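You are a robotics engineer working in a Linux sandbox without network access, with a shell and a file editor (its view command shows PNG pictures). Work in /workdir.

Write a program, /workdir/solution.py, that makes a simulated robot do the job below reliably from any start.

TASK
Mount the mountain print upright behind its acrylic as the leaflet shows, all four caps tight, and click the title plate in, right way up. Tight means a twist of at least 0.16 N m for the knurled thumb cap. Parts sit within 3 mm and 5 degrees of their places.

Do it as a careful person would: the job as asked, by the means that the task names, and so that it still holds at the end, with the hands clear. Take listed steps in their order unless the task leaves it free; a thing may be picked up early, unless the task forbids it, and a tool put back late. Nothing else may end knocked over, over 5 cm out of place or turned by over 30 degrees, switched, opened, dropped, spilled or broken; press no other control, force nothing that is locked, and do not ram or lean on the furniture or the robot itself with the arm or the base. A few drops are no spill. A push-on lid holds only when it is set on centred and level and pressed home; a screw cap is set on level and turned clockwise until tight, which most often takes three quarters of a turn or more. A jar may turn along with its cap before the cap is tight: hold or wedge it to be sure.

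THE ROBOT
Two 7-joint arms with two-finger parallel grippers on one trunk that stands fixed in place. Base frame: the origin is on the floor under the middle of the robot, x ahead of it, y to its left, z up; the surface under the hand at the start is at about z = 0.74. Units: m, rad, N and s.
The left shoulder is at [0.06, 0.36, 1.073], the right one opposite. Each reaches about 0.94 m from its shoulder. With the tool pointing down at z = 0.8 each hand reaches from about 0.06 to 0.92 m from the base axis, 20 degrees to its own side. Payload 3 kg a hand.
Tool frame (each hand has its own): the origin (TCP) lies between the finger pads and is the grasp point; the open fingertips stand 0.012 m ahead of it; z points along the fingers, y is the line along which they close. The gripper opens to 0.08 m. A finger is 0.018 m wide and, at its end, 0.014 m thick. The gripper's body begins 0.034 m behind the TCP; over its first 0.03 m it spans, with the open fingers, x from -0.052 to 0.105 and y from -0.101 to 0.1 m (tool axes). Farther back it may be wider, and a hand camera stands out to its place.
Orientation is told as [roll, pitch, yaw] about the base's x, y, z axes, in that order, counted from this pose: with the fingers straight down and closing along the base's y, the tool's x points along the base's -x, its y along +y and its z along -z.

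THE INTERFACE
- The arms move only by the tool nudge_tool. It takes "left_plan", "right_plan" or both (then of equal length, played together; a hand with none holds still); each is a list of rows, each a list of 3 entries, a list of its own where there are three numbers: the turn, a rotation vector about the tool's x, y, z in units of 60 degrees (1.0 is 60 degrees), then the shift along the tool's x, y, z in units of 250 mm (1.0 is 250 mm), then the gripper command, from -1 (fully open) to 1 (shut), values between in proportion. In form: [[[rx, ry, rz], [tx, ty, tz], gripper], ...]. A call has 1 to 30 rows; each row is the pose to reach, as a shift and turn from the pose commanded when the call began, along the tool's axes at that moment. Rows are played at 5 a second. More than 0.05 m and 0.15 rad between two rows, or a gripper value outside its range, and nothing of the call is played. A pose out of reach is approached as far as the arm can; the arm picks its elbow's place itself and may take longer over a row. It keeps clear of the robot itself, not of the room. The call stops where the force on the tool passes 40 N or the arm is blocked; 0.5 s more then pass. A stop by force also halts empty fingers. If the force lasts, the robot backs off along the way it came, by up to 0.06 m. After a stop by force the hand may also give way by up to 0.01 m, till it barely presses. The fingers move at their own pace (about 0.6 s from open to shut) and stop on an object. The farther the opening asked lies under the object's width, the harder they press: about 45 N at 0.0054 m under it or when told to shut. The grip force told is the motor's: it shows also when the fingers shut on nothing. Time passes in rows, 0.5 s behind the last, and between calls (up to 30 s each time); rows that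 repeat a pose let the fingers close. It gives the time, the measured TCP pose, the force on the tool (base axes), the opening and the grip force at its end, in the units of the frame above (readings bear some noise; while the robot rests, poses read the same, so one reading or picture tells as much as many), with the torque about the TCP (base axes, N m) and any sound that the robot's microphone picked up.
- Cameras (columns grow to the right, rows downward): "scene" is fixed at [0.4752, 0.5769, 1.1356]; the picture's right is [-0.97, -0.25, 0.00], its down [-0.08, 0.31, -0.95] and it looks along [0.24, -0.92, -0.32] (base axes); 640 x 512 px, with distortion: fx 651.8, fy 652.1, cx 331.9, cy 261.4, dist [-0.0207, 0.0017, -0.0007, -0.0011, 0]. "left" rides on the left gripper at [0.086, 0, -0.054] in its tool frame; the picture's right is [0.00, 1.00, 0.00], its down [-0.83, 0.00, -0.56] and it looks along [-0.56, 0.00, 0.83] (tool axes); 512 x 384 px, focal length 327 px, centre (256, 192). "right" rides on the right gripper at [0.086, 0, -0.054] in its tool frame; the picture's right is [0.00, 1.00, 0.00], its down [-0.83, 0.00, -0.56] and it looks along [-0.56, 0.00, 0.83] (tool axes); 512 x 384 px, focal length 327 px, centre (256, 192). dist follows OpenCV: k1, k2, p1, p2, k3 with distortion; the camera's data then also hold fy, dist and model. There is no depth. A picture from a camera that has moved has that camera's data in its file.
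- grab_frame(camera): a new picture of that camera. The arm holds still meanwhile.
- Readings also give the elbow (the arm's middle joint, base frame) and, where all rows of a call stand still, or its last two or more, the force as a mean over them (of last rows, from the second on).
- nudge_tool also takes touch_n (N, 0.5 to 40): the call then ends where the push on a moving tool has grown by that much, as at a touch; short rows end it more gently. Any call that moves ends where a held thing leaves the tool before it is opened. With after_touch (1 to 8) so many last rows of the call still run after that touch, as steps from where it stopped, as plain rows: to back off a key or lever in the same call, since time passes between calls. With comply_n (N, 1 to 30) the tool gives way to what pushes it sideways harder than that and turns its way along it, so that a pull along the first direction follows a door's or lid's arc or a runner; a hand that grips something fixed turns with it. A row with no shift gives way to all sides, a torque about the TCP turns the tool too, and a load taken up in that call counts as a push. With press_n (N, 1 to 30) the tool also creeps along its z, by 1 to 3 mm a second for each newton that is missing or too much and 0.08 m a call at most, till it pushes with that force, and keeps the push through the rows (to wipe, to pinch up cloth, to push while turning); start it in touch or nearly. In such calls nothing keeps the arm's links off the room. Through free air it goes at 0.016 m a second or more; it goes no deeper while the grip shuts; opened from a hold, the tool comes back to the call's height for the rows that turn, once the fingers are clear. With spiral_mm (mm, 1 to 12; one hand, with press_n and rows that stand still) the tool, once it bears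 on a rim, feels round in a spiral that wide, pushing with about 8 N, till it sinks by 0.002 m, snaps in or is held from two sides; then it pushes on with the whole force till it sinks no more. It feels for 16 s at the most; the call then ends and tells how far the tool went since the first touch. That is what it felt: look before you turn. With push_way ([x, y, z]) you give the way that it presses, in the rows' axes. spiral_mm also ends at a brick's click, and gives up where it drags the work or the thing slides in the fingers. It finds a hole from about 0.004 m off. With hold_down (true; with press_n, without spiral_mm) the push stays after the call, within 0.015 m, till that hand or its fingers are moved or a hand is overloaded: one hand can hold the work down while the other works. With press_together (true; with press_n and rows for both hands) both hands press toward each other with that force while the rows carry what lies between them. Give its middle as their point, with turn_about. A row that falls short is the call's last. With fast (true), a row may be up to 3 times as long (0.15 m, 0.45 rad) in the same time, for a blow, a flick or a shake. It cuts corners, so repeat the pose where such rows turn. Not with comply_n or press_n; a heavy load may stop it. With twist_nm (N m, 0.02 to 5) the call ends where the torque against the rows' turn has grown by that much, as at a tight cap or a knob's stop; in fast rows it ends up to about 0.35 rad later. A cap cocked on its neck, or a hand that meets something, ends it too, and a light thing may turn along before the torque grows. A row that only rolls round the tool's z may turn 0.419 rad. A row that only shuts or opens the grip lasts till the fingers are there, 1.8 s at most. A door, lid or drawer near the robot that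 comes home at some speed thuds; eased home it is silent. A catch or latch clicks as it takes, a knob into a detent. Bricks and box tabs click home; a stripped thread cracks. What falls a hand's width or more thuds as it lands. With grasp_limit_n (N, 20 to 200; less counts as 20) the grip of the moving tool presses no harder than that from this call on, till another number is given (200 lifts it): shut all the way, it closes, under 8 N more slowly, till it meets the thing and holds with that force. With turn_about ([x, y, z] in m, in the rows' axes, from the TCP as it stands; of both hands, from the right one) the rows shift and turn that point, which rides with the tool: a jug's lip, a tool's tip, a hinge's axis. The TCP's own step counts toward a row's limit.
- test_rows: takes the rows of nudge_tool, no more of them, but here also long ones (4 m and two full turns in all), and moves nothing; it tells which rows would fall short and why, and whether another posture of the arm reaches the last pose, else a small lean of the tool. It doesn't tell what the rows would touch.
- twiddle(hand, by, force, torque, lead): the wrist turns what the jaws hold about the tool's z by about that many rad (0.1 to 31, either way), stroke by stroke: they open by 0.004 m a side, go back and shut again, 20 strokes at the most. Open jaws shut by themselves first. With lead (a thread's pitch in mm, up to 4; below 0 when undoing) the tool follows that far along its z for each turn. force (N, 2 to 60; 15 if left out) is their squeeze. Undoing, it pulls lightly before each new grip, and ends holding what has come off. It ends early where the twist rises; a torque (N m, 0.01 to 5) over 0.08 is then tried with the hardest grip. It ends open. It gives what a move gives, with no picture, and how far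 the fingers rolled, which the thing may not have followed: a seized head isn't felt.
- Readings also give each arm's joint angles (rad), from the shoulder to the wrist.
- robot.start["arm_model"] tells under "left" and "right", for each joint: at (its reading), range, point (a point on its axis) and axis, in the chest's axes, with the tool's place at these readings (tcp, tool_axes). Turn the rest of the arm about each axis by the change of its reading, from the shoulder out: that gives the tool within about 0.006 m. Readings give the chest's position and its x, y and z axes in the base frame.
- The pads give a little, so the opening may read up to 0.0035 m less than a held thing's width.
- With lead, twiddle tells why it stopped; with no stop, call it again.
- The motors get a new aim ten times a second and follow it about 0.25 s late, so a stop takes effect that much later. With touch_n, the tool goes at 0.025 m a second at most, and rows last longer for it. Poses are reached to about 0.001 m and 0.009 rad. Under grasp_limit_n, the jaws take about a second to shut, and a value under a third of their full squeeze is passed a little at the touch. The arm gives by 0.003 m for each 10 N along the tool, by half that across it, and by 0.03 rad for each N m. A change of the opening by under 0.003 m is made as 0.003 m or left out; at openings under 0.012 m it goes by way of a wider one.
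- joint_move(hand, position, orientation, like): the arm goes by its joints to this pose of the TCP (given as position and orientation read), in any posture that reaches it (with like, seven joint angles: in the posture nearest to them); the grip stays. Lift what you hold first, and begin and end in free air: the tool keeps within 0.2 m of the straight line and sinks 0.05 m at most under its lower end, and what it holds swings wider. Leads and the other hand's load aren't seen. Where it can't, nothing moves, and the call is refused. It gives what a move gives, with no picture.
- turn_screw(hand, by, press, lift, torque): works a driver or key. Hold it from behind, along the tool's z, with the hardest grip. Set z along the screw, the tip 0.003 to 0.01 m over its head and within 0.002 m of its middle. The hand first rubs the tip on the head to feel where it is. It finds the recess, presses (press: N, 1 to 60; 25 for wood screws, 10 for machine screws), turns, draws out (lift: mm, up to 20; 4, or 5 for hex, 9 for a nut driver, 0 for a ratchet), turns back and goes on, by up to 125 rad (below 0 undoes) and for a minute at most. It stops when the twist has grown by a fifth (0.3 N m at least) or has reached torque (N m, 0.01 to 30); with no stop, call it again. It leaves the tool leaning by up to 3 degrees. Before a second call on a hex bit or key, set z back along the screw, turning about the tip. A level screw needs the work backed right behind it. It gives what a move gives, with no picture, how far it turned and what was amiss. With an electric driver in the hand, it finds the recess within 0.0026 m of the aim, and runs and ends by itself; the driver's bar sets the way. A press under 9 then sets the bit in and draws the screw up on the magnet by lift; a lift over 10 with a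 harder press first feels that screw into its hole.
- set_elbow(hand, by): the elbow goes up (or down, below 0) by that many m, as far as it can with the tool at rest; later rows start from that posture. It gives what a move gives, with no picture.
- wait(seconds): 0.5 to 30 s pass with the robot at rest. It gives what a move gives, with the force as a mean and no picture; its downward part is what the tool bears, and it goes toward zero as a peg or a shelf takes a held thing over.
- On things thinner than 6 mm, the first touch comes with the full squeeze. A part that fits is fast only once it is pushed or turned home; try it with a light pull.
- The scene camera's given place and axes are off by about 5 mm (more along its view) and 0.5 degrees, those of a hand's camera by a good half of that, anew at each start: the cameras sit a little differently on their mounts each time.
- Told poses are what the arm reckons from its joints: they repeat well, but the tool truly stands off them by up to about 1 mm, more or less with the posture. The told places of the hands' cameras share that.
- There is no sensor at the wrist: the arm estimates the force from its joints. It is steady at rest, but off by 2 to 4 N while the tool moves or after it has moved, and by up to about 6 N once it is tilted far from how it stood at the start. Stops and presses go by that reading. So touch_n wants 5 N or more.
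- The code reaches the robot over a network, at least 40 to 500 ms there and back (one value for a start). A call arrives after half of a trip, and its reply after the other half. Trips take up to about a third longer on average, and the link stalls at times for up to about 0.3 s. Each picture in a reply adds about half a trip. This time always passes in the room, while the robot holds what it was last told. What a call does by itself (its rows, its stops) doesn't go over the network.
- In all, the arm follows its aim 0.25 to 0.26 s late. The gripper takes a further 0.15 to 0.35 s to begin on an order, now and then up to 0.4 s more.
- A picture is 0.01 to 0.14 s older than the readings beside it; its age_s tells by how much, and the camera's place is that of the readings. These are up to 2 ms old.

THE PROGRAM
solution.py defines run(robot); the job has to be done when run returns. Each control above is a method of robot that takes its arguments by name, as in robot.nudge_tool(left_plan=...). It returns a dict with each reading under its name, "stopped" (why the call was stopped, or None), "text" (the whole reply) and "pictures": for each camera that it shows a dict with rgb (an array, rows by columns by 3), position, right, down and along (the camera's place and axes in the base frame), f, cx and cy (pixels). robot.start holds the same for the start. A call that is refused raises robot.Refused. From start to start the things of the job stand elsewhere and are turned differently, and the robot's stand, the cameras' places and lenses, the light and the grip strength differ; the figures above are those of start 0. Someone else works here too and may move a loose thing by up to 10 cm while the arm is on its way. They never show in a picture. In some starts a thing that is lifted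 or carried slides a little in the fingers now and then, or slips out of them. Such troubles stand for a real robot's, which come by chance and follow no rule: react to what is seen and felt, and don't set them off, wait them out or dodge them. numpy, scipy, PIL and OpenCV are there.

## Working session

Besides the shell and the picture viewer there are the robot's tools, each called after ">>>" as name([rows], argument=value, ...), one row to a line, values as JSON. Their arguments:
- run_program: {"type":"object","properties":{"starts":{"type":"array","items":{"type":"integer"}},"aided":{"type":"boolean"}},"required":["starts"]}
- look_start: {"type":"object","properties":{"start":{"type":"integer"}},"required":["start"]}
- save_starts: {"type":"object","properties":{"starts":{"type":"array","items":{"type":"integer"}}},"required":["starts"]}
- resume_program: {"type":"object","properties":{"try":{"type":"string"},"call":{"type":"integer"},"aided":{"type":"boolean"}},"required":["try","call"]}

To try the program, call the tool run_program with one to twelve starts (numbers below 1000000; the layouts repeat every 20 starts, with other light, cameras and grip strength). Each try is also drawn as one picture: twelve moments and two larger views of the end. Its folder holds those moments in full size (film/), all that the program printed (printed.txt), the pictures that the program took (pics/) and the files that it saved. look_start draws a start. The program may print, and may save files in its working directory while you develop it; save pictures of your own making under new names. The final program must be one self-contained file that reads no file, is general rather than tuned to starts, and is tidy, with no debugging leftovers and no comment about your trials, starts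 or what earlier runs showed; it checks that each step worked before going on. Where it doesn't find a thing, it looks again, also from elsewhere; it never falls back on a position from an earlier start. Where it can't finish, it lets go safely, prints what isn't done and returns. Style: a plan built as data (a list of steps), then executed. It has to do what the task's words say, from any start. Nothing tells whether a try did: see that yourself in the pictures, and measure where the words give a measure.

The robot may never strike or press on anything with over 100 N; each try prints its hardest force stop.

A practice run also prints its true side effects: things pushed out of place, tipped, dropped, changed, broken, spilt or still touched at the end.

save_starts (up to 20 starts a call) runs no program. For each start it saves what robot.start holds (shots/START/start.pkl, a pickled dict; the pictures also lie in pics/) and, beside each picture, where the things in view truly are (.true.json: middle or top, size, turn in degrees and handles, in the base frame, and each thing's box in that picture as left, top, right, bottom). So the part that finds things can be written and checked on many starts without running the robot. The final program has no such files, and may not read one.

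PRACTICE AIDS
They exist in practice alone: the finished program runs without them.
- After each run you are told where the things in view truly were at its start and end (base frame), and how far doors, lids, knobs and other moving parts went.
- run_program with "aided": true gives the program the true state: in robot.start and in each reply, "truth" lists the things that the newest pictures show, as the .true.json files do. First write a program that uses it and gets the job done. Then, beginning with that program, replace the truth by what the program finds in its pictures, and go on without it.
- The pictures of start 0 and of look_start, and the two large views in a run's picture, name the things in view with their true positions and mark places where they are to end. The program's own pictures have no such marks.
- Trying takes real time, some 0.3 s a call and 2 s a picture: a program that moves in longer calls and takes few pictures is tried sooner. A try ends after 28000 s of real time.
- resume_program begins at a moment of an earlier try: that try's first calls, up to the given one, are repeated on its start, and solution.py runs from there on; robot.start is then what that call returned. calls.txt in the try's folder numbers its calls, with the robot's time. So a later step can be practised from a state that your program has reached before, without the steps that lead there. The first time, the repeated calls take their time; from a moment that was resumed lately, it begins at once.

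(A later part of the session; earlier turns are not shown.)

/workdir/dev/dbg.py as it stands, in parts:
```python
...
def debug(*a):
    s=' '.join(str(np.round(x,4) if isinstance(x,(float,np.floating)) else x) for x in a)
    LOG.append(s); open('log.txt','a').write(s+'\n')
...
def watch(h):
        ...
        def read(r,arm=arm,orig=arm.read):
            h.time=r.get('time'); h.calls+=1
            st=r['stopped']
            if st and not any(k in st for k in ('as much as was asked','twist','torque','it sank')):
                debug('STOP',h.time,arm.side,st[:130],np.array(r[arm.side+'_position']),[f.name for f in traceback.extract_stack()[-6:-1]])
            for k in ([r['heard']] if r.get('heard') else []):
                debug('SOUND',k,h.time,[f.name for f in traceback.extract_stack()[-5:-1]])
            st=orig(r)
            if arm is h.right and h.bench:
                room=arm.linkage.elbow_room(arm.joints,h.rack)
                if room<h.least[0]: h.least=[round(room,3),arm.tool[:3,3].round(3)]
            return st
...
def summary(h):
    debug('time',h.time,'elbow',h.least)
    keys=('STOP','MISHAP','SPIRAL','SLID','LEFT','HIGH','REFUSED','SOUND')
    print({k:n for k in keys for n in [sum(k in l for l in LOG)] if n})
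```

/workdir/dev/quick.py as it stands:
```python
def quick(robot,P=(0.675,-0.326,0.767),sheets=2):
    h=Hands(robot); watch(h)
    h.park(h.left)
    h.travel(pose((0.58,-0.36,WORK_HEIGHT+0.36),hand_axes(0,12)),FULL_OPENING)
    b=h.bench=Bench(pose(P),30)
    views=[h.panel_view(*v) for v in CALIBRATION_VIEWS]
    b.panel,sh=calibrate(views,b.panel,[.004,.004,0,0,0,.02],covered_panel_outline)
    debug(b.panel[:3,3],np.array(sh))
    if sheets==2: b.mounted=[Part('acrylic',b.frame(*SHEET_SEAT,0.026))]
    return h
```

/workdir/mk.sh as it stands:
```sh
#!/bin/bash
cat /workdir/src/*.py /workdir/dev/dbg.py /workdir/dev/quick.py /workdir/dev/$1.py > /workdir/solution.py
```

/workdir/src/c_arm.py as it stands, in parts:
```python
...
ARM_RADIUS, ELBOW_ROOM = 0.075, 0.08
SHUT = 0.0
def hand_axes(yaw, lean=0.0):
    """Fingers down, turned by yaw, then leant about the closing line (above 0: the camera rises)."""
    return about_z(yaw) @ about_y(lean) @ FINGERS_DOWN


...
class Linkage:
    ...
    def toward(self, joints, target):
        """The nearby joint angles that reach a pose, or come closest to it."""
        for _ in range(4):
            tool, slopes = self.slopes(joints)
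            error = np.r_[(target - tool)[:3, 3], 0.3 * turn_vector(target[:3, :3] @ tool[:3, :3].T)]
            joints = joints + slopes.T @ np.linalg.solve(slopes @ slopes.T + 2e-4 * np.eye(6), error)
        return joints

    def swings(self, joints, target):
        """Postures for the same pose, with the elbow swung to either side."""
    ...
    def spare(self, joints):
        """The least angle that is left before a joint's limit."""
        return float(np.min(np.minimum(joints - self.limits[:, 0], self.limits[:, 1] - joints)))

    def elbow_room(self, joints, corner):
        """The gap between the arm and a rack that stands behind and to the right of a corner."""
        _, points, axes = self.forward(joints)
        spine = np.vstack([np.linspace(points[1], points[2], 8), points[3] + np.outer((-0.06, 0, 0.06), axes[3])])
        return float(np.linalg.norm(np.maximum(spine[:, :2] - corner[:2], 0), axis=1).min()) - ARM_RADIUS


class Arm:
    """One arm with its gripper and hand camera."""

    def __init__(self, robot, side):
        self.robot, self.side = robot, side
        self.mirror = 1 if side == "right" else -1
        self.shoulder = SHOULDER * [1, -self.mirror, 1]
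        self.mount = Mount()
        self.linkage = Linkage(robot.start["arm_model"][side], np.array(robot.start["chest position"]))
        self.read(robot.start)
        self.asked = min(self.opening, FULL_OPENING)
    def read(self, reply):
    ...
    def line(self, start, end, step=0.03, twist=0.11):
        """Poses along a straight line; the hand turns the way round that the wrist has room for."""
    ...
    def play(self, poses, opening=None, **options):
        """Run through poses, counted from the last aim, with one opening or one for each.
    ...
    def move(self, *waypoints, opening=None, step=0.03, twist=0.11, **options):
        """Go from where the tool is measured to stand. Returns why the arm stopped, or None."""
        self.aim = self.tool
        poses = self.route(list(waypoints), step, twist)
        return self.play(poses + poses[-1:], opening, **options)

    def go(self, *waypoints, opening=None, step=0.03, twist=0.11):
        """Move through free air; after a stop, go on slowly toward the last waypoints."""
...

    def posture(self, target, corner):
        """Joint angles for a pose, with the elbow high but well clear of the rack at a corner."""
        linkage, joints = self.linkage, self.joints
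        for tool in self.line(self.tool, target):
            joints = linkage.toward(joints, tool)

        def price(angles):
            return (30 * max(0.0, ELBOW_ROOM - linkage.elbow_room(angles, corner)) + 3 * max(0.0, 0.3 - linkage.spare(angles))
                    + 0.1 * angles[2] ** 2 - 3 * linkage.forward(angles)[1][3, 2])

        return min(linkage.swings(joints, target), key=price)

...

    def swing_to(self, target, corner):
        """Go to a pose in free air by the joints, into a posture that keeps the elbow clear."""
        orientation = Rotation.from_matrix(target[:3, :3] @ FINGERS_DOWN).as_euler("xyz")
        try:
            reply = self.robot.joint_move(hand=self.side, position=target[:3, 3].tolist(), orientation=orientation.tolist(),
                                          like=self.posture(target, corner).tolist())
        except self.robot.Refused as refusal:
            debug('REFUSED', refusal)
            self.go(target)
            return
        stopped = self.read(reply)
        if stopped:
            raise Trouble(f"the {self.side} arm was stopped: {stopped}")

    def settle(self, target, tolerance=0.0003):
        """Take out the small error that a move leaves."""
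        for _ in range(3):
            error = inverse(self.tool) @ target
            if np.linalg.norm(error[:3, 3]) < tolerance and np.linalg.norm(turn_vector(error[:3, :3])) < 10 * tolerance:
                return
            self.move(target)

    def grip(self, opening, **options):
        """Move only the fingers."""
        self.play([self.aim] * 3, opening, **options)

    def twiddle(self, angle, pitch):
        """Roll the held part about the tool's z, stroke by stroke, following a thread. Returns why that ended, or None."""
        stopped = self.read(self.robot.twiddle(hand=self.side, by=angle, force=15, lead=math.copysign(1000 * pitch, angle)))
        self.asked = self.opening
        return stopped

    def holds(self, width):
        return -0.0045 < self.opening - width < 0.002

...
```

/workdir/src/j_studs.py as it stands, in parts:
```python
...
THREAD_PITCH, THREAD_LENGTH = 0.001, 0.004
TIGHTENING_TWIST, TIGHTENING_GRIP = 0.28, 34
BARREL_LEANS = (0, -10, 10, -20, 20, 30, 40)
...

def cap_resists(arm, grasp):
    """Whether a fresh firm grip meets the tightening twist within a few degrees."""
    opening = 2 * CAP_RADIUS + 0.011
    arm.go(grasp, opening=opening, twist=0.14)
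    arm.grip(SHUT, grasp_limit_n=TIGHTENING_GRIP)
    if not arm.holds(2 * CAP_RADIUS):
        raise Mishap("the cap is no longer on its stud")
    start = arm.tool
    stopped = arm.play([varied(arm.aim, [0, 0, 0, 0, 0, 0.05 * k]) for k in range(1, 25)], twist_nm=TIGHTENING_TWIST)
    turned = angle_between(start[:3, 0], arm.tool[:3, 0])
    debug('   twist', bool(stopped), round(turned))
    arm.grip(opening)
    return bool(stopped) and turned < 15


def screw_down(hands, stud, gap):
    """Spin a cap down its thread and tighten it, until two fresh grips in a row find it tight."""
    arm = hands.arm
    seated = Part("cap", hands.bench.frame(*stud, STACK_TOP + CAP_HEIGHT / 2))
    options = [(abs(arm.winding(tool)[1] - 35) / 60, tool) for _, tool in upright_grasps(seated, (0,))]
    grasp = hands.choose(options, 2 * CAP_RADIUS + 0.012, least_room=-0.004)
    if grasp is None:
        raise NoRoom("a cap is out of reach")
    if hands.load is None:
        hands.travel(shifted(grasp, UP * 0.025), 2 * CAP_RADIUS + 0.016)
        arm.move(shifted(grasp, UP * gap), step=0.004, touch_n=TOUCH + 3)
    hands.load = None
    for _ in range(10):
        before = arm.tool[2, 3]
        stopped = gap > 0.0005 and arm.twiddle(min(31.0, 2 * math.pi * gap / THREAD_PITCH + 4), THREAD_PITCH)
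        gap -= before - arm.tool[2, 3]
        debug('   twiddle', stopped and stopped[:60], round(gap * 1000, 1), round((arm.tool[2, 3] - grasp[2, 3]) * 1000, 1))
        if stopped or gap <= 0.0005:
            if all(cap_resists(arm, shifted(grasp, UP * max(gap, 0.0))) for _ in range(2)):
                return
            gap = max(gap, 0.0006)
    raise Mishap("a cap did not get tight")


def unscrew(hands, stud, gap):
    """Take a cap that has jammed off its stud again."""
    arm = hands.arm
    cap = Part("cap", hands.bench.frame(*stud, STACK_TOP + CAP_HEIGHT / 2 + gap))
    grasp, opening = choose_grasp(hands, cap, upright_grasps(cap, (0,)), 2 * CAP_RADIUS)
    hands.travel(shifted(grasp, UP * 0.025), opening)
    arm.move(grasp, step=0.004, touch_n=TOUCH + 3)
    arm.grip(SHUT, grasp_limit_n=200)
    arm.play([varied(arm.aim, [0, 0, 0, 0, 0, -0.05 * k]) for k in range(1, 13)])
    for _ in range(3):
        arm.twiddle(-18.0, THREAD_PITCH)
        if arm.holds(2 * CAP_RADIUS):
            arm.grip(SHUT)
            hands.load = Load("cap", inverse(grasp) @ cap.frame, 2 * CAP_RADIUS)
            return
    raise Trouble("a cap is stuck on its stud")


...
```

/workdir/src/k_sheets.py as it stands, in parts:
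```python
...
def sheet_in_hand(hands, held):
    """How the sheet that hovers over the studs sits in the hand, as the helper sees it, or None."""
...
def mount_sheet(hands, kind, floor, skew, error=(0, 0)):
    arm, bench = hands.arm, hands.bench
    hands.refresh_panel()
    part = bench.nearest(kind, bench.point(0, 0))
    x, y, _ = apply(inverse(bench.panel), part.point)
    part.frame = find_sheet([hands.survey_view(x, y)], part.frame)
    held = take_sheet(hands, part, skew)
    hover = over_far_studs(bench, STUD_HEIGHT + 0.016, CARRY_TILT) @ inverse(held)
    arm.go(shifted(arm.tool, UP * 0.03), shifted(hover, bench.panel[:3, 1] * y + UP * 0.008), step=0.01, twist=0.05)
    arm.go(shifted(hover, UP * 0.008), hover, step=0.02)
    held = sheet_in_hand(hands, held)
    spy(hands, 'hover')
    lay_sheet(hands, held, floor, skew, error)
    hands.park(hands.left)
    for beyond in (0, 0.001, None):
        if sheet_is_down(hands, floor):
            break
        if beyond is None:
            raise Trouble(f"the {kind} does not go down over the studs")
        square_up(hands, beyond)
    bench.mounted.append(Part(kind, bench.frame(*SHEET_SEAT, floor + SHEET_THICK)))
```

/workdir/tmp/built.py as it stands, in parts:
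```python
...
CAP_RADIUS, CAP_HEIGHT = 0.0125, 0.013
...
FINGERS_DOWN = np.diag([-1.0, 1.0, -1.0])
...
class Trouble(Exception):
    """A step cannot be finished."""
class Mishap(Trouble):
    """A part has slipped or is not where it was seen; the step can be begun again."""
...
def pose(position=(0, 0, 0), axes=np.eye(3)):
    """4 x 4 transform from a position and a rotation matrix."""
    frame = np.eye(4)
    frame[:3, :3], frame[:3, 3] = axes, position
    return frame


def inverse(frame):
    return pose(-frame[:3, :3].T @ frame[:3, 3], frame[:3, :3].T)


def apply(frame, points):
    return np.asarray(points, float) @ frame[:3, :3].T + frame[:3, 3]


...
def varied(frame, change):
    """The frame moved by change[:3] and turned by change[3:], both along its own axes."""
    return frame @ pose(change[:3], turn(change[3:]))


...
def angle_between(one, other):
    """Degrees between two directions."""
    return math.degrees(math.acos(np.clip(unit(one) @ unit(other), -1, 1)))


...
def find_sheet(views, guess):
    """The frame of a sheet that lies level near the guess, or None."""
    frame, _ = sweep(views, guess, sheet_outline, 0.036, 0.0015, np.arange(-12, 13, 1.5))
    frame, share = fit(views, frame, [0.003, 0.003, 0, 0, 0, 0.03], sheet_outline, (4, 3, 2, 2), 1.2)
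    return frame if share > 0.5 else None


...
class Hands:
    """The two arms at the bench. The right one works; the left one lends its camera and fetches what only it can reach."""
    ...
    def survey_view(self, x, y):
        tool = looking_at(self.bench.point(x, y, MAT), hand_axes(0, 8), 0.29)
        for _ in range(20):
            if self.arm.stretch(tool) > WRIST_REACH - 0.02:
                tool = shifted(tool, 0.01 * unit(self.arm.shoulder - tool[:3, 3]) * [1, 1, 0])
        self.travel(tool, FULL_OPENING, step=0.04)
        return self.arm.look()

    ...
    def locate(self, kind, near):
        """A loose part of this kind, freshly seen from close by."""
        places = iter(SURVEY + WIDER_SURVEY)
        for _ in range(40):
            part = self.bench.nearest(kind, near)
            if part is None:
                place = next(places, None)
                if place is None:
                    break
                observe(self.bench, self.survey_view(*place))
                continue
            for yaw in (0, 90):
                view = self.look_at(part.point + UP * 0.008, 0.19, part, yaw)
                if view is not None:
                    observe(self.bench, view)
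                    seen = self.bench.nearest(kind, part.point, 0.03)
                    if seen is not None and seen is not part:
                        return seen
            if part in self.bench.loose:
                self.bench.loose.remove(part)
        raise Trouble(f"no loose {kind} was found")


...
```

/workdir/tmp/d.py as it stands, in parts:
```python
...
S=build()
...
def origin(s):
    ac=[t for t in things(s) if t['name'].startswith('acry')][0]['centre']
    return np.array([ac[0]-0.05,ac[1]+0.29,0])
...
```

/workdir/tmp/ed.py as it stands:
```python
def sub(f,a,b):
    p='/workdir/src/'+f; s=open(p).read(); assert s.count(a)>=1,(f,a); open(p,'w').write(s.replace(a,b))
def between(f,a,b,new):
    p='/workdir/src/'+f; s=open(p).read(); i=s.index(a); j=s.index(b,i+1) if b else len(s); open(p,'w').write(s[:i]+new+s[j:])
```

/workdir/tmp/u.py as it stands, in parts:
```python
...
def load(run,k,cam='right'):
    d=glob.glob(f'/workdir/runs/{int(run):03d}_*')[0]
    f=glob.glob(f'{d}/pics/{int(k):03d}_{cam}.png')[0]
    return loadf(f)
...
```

```bash
cd /workdir; for r in 022 023 024 025; do echo == $r; cut -c1-420 runs/${r}_start7/printed.txt | head -24; done; cat dev/c4.py
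```

```text
== 022
[ 0.675 -0.326  0.767] [0.922 0.814 0.789 0.954 0.968]
   in hand [-0.241 -0.151 -0.69 ] -0.0662 0.5
held [0.    0.    0.009] 0.0241
   in hand [-1.709  0.129  0.351] -0.5399 0.9318
down True [-0.094 -0.47   4.   ] [-1.  -1.4  0.3]
twiddle [-0.294 -0.77   1.4  ] 0.0383 [-1.3 -1.8 -0.2] [ 0.1  -0.2   0.04] 639.5 None [('stops so far', '1, the hardest at 72 N'), ('fingers rolled', 18.151), ('strokes', 7)]
time: 639.5
left_position: [0.3004, 0.2004, 1.1002]
left_orientation: [-0.004, 0.004, 0.349]
left_force: [0.5, 0.9, 1.8]
left_mean force: [0.46, 0.83, 1.81]
left_moment: [0.02, 0.18, 0.13]
left_gripper_width: 0.08
left_grasp_force: 0.0
left_joint angles: [0.543, -0.881, 0.035, 2.742, 0.033, 1.281, 0.902]
left_elbow: [-0.1059, 0.456, 1.337]
right_position: [0.7549, -0.2466, 0.8094]
right_orientation: [0.014, 0.001, -1.922]
right_force: [-1.3, -1.8, -0.2]
right_mean force: [-1.2, -1.69, -0.17]
right_moment: [0.1, -0.2, 0.04]
right_gripper_width: 0.0383
right_grasp_force: 0.1
right_joint angles: 
== 023
[ 0.668 -0.327  0.767] [0.947 0.922 0.895 0.96  0.969]
0 -0.09 1.9:0.15 4.2:0.16 6.6:0.14 8.9:0.11 11.1:0.25 13.2:0.28 15.7:0.36 18.0:0.44 19.9:0.21 22.2:0.55 24.5:0.47 26.9:0.38 29.2:0.40
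open [ 0.22 -0.07  0.05]
1 -0.08 1.7:0.14 4.4:0.28 6.5:0.22 8.4:0.39 11.1:0.30 13.3:0.29 15.6:0.21 17.9:0.13 20.2:0.36 22.7:0.20 24.8:0.05 27.1:0.25 29.5:0.10
open [ 0.17 -0.04 -0.09]
2 0.09 1.9:-0.06 4.1:-0.11 6.5:-0.11 8.6:-0.06 10.9:-0.06 13.6:0.04 15.6:0.07 17.7:0.14 20.3:0.07 22.4:0.04 25.0:-0.01 26.9:0.04 29.5:-0.03 31.7:-0.01 33.9:0.00 36.2:-0.01 38.7:-0.02 40.8:-0.04 43.2:0.00 45.3:0.01 47.8:0.04 50.0:0.04 52.5:0.07 54.5:0.08 57.1:0.10 59.1:0.09 61.7:0.07 63.7:0.04 65.9:0.02 68.2:0.05 70.5:0.03 73.2:-0.02 75.2:-0.03 77.7:0.00 79.7:-0.02 82.2:-0.01 84.1:-0.06 86.7:-0.03 89.0:-0.05
open [ 0.15 -0.14  0.  ]
3 -0.04 2.2:0.05 4.4:0.07 6.7:0.19 8.8:0.13 11.3:0.13 13.4:0.29 15.6:0.27 18.1:0.21 20.4:0.22 22.9:0.16 24.9:0.27 27.3:0.11 29.6:0.17
open [0.03 0.08 0.06]
== 024
[ 0.675 -0.326  0.767] [0.939 0.885 0.893 0.972 0.945]
   in hand [-0.448 -0.214 -0.839] -0.4469 0.5937
down True [ 0.121 -0.259  3.799] [ 0.3 -0.6  0.1]
tw 0.12 0.8 642.4  17.977 7 (-24.0, 0.801) None []
tw 0.12 -0.4 690.5 the twist at the wrist rose to 6.789 5 (-69.0, 0.799) None []
tw 0.16 -0.6 705.0 the twist at the wrist rose to 0.716 2 (-79.0, 0.799) None []
tw 0.2 -0.4 717.2 the twist at the wrist rose to 0.017 2 (-80.0, 0.799) None []
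tw 0.3 -0.8 729.0  3.002 2 (-83.0, 0.799) None []
tw 0.4 -0.5 754.2  3.002 3 (-85.0, 0.799) None []
tw 0.6 -0.5 779.0  3.002 3 (-93.0, 0.799) None []
tw 0.9 -0.5 802.2  3.002 3 (-94.0, 0.799) None []
refresh [-1.566 -1.5  ] -0.1434 0.9266
   in hand [-0.491 -0.297 -0.777] -0.2019 0.6
down True [ 0.16  -0.143  3.898] [ 0.4 -0.5  1. ]
tw 0.26 0.6 908.0  17.977 7 (-102.0, 0.801) None []
tw 0.26 -1.2 961.7 the twist at the wrist rose to 7.226 6 (-160.0, 0.799) None []
tw 0.26 -1.3 969.7  0.995 1 (-160.0, 0.799) None []
tw 0.26 -1.1 977.6  0.995 1 (-160.0, 0.799) None []
0.01 3.6:-0.03:-160.0 7.0:-0.11:-160.0 10.4:-0.13:-160.0 13.9:-0.03:-160.0 17.3:0.00:-160.0 20.4:-0.01:-160.0 24.1:-0.01:-160.0 27.4:0.08:-160.0
refresh [ 0.23 -0.08] 0.0691 0.9284
   in hand [-0.033 -0.265 -0.733] -0.2852 0.65
down True [0.215 1.466 8.899] [ 0.1 -1.7 -1.1]
STOP right stopped in row 3 (right hand): it sank and bears again, or is held from two sides; the commanded pose is now t [ 0.633 -0.248  0.812]
spiral stopped in row 3 (right hand): it sank and bears again, or is held from two sides; the commanded pose is now the measured one [-1.385 -0.734  5.199] [ 2.5 -1.3 -0.3] 0, 1.0, -0.0001], [0.0, 0.0001, 1.0]]|stops so far: 1, the hardest at 72 N|stopped in row 3 (right hand): it sank and bears again, or is held from two sides; the commanded pose is now the measured one
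== 025
[ 0.673 -0.327  0.767] [0.933 0.95  0.919 0.973 0.954]
   in hand [-1.369  0.167 -0.214] -0.8269 0.8066
down True [ 0.326 -0.271  3.9  ] [-0.1 -1.9 -0.8]
tw 1.7  15.533 132.0
tw 1.0  4.992 -153.0
3 30.8 -153.0 |0.1 S 34 m0.10 173.0 |0.1 S 49 m0.08 123.0 |0.1 S 17 m0.11 106.0 |0.15 S 49 m0.06 57.0 |0.15 S 63 m0.09 -6.0 |0.2 S 63 m-0.27 -68.0 |0.2 S 3 m-0.11 -69.0 |0.25 S 4 m-0.23 -70.0 |0.3 S 6 m-0.31 -70.0 |0.4 S 6 m-0.17 -71.0 |0.5 - 68 m0.12 -72.0 |0.7 - 68 m0.22 -73.0 |1.0 - 68 m0.28 -73.0
1 31.3 -160.0 |0.2 S 5 m-0.14 -162.0 |0.3 S 6 m0.05 -162.0 |0.4 S 6 m-0.06 -162.0 |0.5 - 68 m0.19 -163.0 |0.7 - 68 m0.21 -163.0
2 31.3 -46.0 |0.2 S 0 m-0.10 -47.0 |0.3 S 1 m-0.08 -47.0 |0.4 - 68 m0.05 -48.0 |0.5 - 69 m0.10 -49.0 |0.7 - 69 m0.11 -49.0
def capyaw(robot,p):
    t=truth(robot,'knur','right')
    t=[x for x in t if np.linalg.norm(np.array(x[0])[:2]-p[:2])<0.01]
    return t[0][1] if t else None
def run(robot):
    h=quick(robot); b=h.bench; arm=h.arm
    b.mounted+=[Part('cap',b.frame(*s,0.0325)) for s in STUDS[:3]]
    for k,stud in ((3,STUDS[3]),(1,STUDS[1]),(2,STUDS[2])):
        seat=b.frame(*stud,0.026+CAP_HEIGHT/2)
        if k==3:
            part=h.locate('cap',b.point(*stud))
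            held=take(h,part,upright_grasps(part,(0,)))
            tool=h.choose(placings(seat,held),0.04,least_room=-0.004)
            h.travel(shifted(tool,UP*0.02),step=0.02)
            arm.move(shifted(tool,UP*0.011)); arm.settle(shifted(tool,UP*0.011),0.0002)
            st=arm.move(tool,step=0.002,touch_n=TOUCH)
            debug('down',bool(st),(arm.tool-tool)[:3,3]*1000,arm.force)
            for by in (17,5):
                r=robot.twiddle(hand='right',by=by,force=15,torque=0.07,lead=1.0); Arm.read(arm,r)
                debug('tw',round((arm.tool-tool)[2,3]*1000,1),(r['stopped'] or '')[:30],r['fingers rolled'],capyaw(robot,seat[:3,3]))
            arm.asked=arm.opening; arm.move(shifted(arm.tool,UP*0.03))
        tool=pose(seat[:3,3]+UP*0.0085,hand_axes(140))
        h.travel(shifted(tool,UP*0.02),0.04); arm.move(tool,step=0.005); arm.settle(tool)
        out=[str(capyaw(robot,seat[:3,3]))]
        for i,t in enumerate((0.1,0.1,0.1,0.15,0.15,0.2,0.2,0.25,0.3,0.4,0.5,0.7,1.0) if k==3 else (0.2,0.3,0.4,0.5,0.7)):
            arm.move(tool,opening=0.036); arm.grip(SHUT,grasp_limit_n=200); y0=heading(arm.tool); m0=arm.moment[2]
            r=robot.nudge_tool(right_plan=[[[0,0,0.05*j/rad(60)],[0,0,0],1] for j in range(1,25)],twist_nm=t); st=Arm.read(arm,r)
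            out.append('|%s %s %.0f m%.2f %s'%(t,'S' if st else '-',wrapped(y0-heading(arm.tool)),arm.moment[2]-m0,capyaw(robot,seat[:3,3])))
            if 'crack' in r['text']: out.append('CRACK')
            arm.grip(0.036)
        debug(k,r['right_grasp_force'],' '.join(out))
        arm.move(shifted(arm.tool,UP*0.04),step=0.01)
```

```bash
cd /workdir; export PYTHONPATH=$PYTHONPATH:tmp; cat > tmp/e.py <<'EOF'
from ed import *
sub('c_arm.py','''

class Arm:''','''
    def least_room(self, postures, corner):
        """The least elbow room while the joints turn evenly from posture to posture."""
        return min(self.elbow_room(joints, corner) for pair in zip(postures, postures[1:]) for joints in np.linspace(*pair, 9))


class Arm:''')
between('c_arm.py','    def posture(','        def price(angles)','''    def joints_after(self, target):
        """Joint angles after a straight move to a pose."""
        joints = self.joints
        for tool in self.line(self.tool, target):
            joints = self.linkage.toward(joints, tool)
        return joints

    def posture(self, target, corner):
        """Joint angles for a pose, with the elbow high but well clear of the rack at a corner."""
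        linkage = self.linkage

''')
sub('c_arm.py','linkage.swings(joints, target), key=price)','linkage.swings(self.joints_after(target), target), key=price)')
between('c_arm.py','    def swing_to(','    def settle(','''    def swing_to(self, target, corner):
        """Go to a pose in free air by the joints, with the elbow clear on the way and at the end."""
        def room(stages):
            return self.linkage.least_room([self.joints] + [joints for _, joints in stages], corner)

        stages = [(target, self.posture(target, corner))]
        if room(stages) < ELBOW_ROOM / 2:
            detours = [[(tool, joints)] + stages for tool in (self.tool, target)
                       for joints in self.linkage.swings(self.joints_after(tool), tool)[::2] if self.linkage.spare(joints) > 0.1]
            stages = max([stages] + detours, key=lambda route: min(room(route), ELBOW_ROOM / 2))
            debug('DETOUR', len(stages), room(stages))
        for tool, joints in stages:
            orientation = Rotation.from_matrix(tool[:3, :3] @ FINGERS_DOWN).as_euler("xyz")
            try:
                stopped = self.read(self.robot.joint_move(hand=self.side, position=tool[:3, 3].tolist(),
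                                                          orientation=orientation.tolist(), like=joints.tolist()))
            except self.robot.Refused as refusal:
                debug('REFUSED', refusal)
                stopped = self.move(tool)
            if stopped:
                raise Mishap(f"the {self.side} arm was stopped on its way")

''')
between('j_studs.py','def cap_resists','def screw_down','''def twist_cap(arm, grasp):
    """Degrees that a fresh firm grip turns before it meets the tightening twist, or at most a stroke."""
    opening = 2 * CAP_RADIUS + 0.011
    arm.go(grasp, opening=opening, twist=0.14)
    arm.grip(SHUT, grasp_limit_n=TIGHTENING_GRIP)
    if not arm.holds(2 * CAP_RADIUS):
        raise Mishap("the cap is no longer on its stud")
    start = arm.tool
    arm.play([varied(arm.aim, [0, 0, 0, 0, 0, 0.05 * k]) for k in range(1, 25)], twist_nm=TIGHTENING_TWIST)
    turned = angle_between(start[:3, 0], arm.tool[:3, 0])
    debug('   twist', round(turned))
    arm.grip(opening)
    return turned


''')
between('j_studs.py','    hands.load = None\n    for _ in range(10):','def unscrew','''    hands.load, turns = None, [90]
    for _ in range(14):
        if gap > 0.0005:
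            arm.twiddle(min(31.0, 2 * math.pi * gap / THREAD_PITCH + 3), THREAD_PITCH)
            debug('   twiddle', round((arm.tool[2, 3] - grasp[2, 3]) * 1000, 1))
        turns.append(twist_cap(arm, grasp))
        if max(turns[-2:]) < 15:
            return
        gap = THREAD_PITCH if turns[-1] > 60 else 0.0
    raise Mishap("a cap did not get tight")


''')
sub('j_studs.py','TIGHTENING_TWIST, TIGHTENING_GRIP = 0.28, 34','TIGHTENING_TWIST, TIGHTENING_GRIP = 0.26, 36')
EOF
python tmp/e.py; sed -i "s/('as much as was asked','twist','torque','it sank')/('as much as was asked','twist','torque','it sank','turns too hard')/; s/keys=('STOP',/keys=('STOP','DETOUR',/" dev/dbg.py
cat > tmp/t.py <<'EOF'
from d import *
import pickle,time
S.debug=lambda *a:print('   ',*a)
class R:
    class Refused(Exception): pass
for s in range(20):
    r=R(); r.start=pickle.load(open(f'/workdir/shots/{s}/start.pkl','rb')); r.start.setdefault('stopped',None)
    h=S.Hands(r); a=h.right; J=[a.joints]
    def jm(**k):
        J.append(np.array(k['like'])); return None
    r.joint_move=jm; a.read=lambda x:None
    T=S.pose((0.58,-0.36,S.WORK_HEIGHT+0.36),S.hand_axes(0,12))
    t=time.time(); a.swing_to(T,h.rack)
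    o=origin(s); true=o+[0.02-0.635,-0.218,0]
    print(s,len(J)-1,'start room',round(a.linkage.elbow_room(J[0],true),3),'least',round(a.linkage.least_room(J,true),3),J[1].round(2),round(time.time()-t,1))
EOF
python tmp/t.py
```

```text
    DETOUR 2 0.04176355875649636
0 2 start room 0.064 least 0.049 [-0.22  0.01  0.22  1.87 -0.    1.47  0.  ] 0.4
    DETOUR 2 0.042660505436161955
1 2 start room 0.066 least 0.052 [-0.1   0.01  0.1   1.87 -0.    1.47  0.  ] 0.3
    DETOUR 2 0.04248479910683965
2 2 start room 0.068 least 0.055 [-0.15  0.01  0.15  1.87 -0.    1.47  0.  ] 0.3
    DETOUR 2 0.04238470061849063
3 2 start room 0.086 least 0.062 [-0.18  0.01  0.18  1.87 -0.    1.47  0.  ] 0.3
    DETOUR 2 0.04250973911300593
4 2 start room 0.087 least 0.054 [-0.16  0.01  0.17  1.87 -0.    1.47  0.  ] 0.3
    DETOUR 2 0.0429087445869033
5 2 start room 0.111 least 0.103 [-0.05  0.01  0.05  1.87 -0.    1.47  0.  ] 0.5
    DETOUR 2 0.042675301671645516
6 2 start room 0.123 least 0.104 [-0.07  0.01  0.07  1.87 -0.    1.47  0.  ] 0.4
    DETOUR 2 0.041973154201989285
7 2 start room 0.099 least 0.063 [-0.32  0.01  0.32  1.87 -0.    1.47  0.  ] 0.3
    DETOUR 2 0.041354389732690025
8 2 start room 0.157 least 0.153 [-0.2   0.01  0.2   1.87 -0.    1.47  0.  ] 0.3
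    DETOUR 2 0.04206849231154523
9 2 start room 0.13 least 0.109 [-0.28  0.01  0.28  1.87 -0.    1.47  0.  ] 0.3
    DETOUR 2 0.012484800927264242
10 2 start room 0.069 least 0.069 [ 0.08  0.01 -0.08  1.87  0.    1.47 -0.  ] 0.3
    DETOUR 2 0.04225977176483227
11 2 start room 0.118 least 0.107 [-0.25  0.01  0.25  1.87 -0.    1.47  0.  ] 0.3
    DETOUR 2 0.040916396149040704
12 2 start room 0.048 least 0.048 [ 0.02  0.01 -0.02  1.87  0.    1.47 -0.  ] 0.3
    DETOUR 2 0.042277539977496656
13 2 start room 0.077 least 0.059 [-0.19  0.01  0.19  1.87 -0.    1.47  0.  ] 0.3
    DETOUR 2 0.042592330500210704
14 2 start room 0.092 least 0.061 [-0.21  0.01  0.21  1.87 -0.    1.47  0.  ] 0.3
    DETOUR 2 0.0421505595119399
15 2 start room 0.139 least 0.111 [-0.24  0.01  0.24  1.87 -0.    1.47  0.  ] 0.3
    DETOUR 2 0.04245694262123202
16 2 start room 0.056 least 0.051 [-0.13  0.01  0.13  1.87 -0.    1.47  0.  ] 0.3
    DETOUR 2 0.042499866168726114
17 2 start room 0.077 least 0.055 [-0.14  0.01  0.15  1.87 -0.    1.47  0.  ] 0.3
    DETOUR 2 0.04193405415019531
18 2 start room 0.066 least 0.051 [-0.26  0.01  0.26  1.87 -0.    1.47  0.  ] 0.3
    DETOUR 2 0.04011590947979188
19 2 start room 0.11 least 0.047 [-0.74  0.02  0.75  1.87 -0.01  1.47  0.01] 0.3
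```

```bash
cd /workdir; export PYTHONPATH=$PYTHONPATH:tmp; cat > tmp/e.py <<'EOF'
from ed import *
sub('k_sheets.py','''    part.frame = find_sheet([hands.survey_view(x, y)], part.frame)
''','''    frame = find_sheet([hands.survey_view(x, y)], part.frame)
    if frame is None:
        raise Trouble(f"the {kind} was not found")
    part.frame = frame
''')
sub('k_sheets.py','''    held = sheet_in_hand(hands, held)
''','''    held = sheet_in_hand(hands, held)
    if held is None:
        raise Trouble(f"the {kind} is not in the hand")
''')
sub('k_sheets.py','''    x, y, _ = apply(inverse(bench.panel), part.point)
''','''    if part is None:
        raise Trouble(f"the {kind} was lost")
    x, y, _ = apply(inverse(bench.panel), part.point)
''')
EOF
python tmp/e.py; ./mk.sh full; python -c "import solution"
```

```text
(no output)
```

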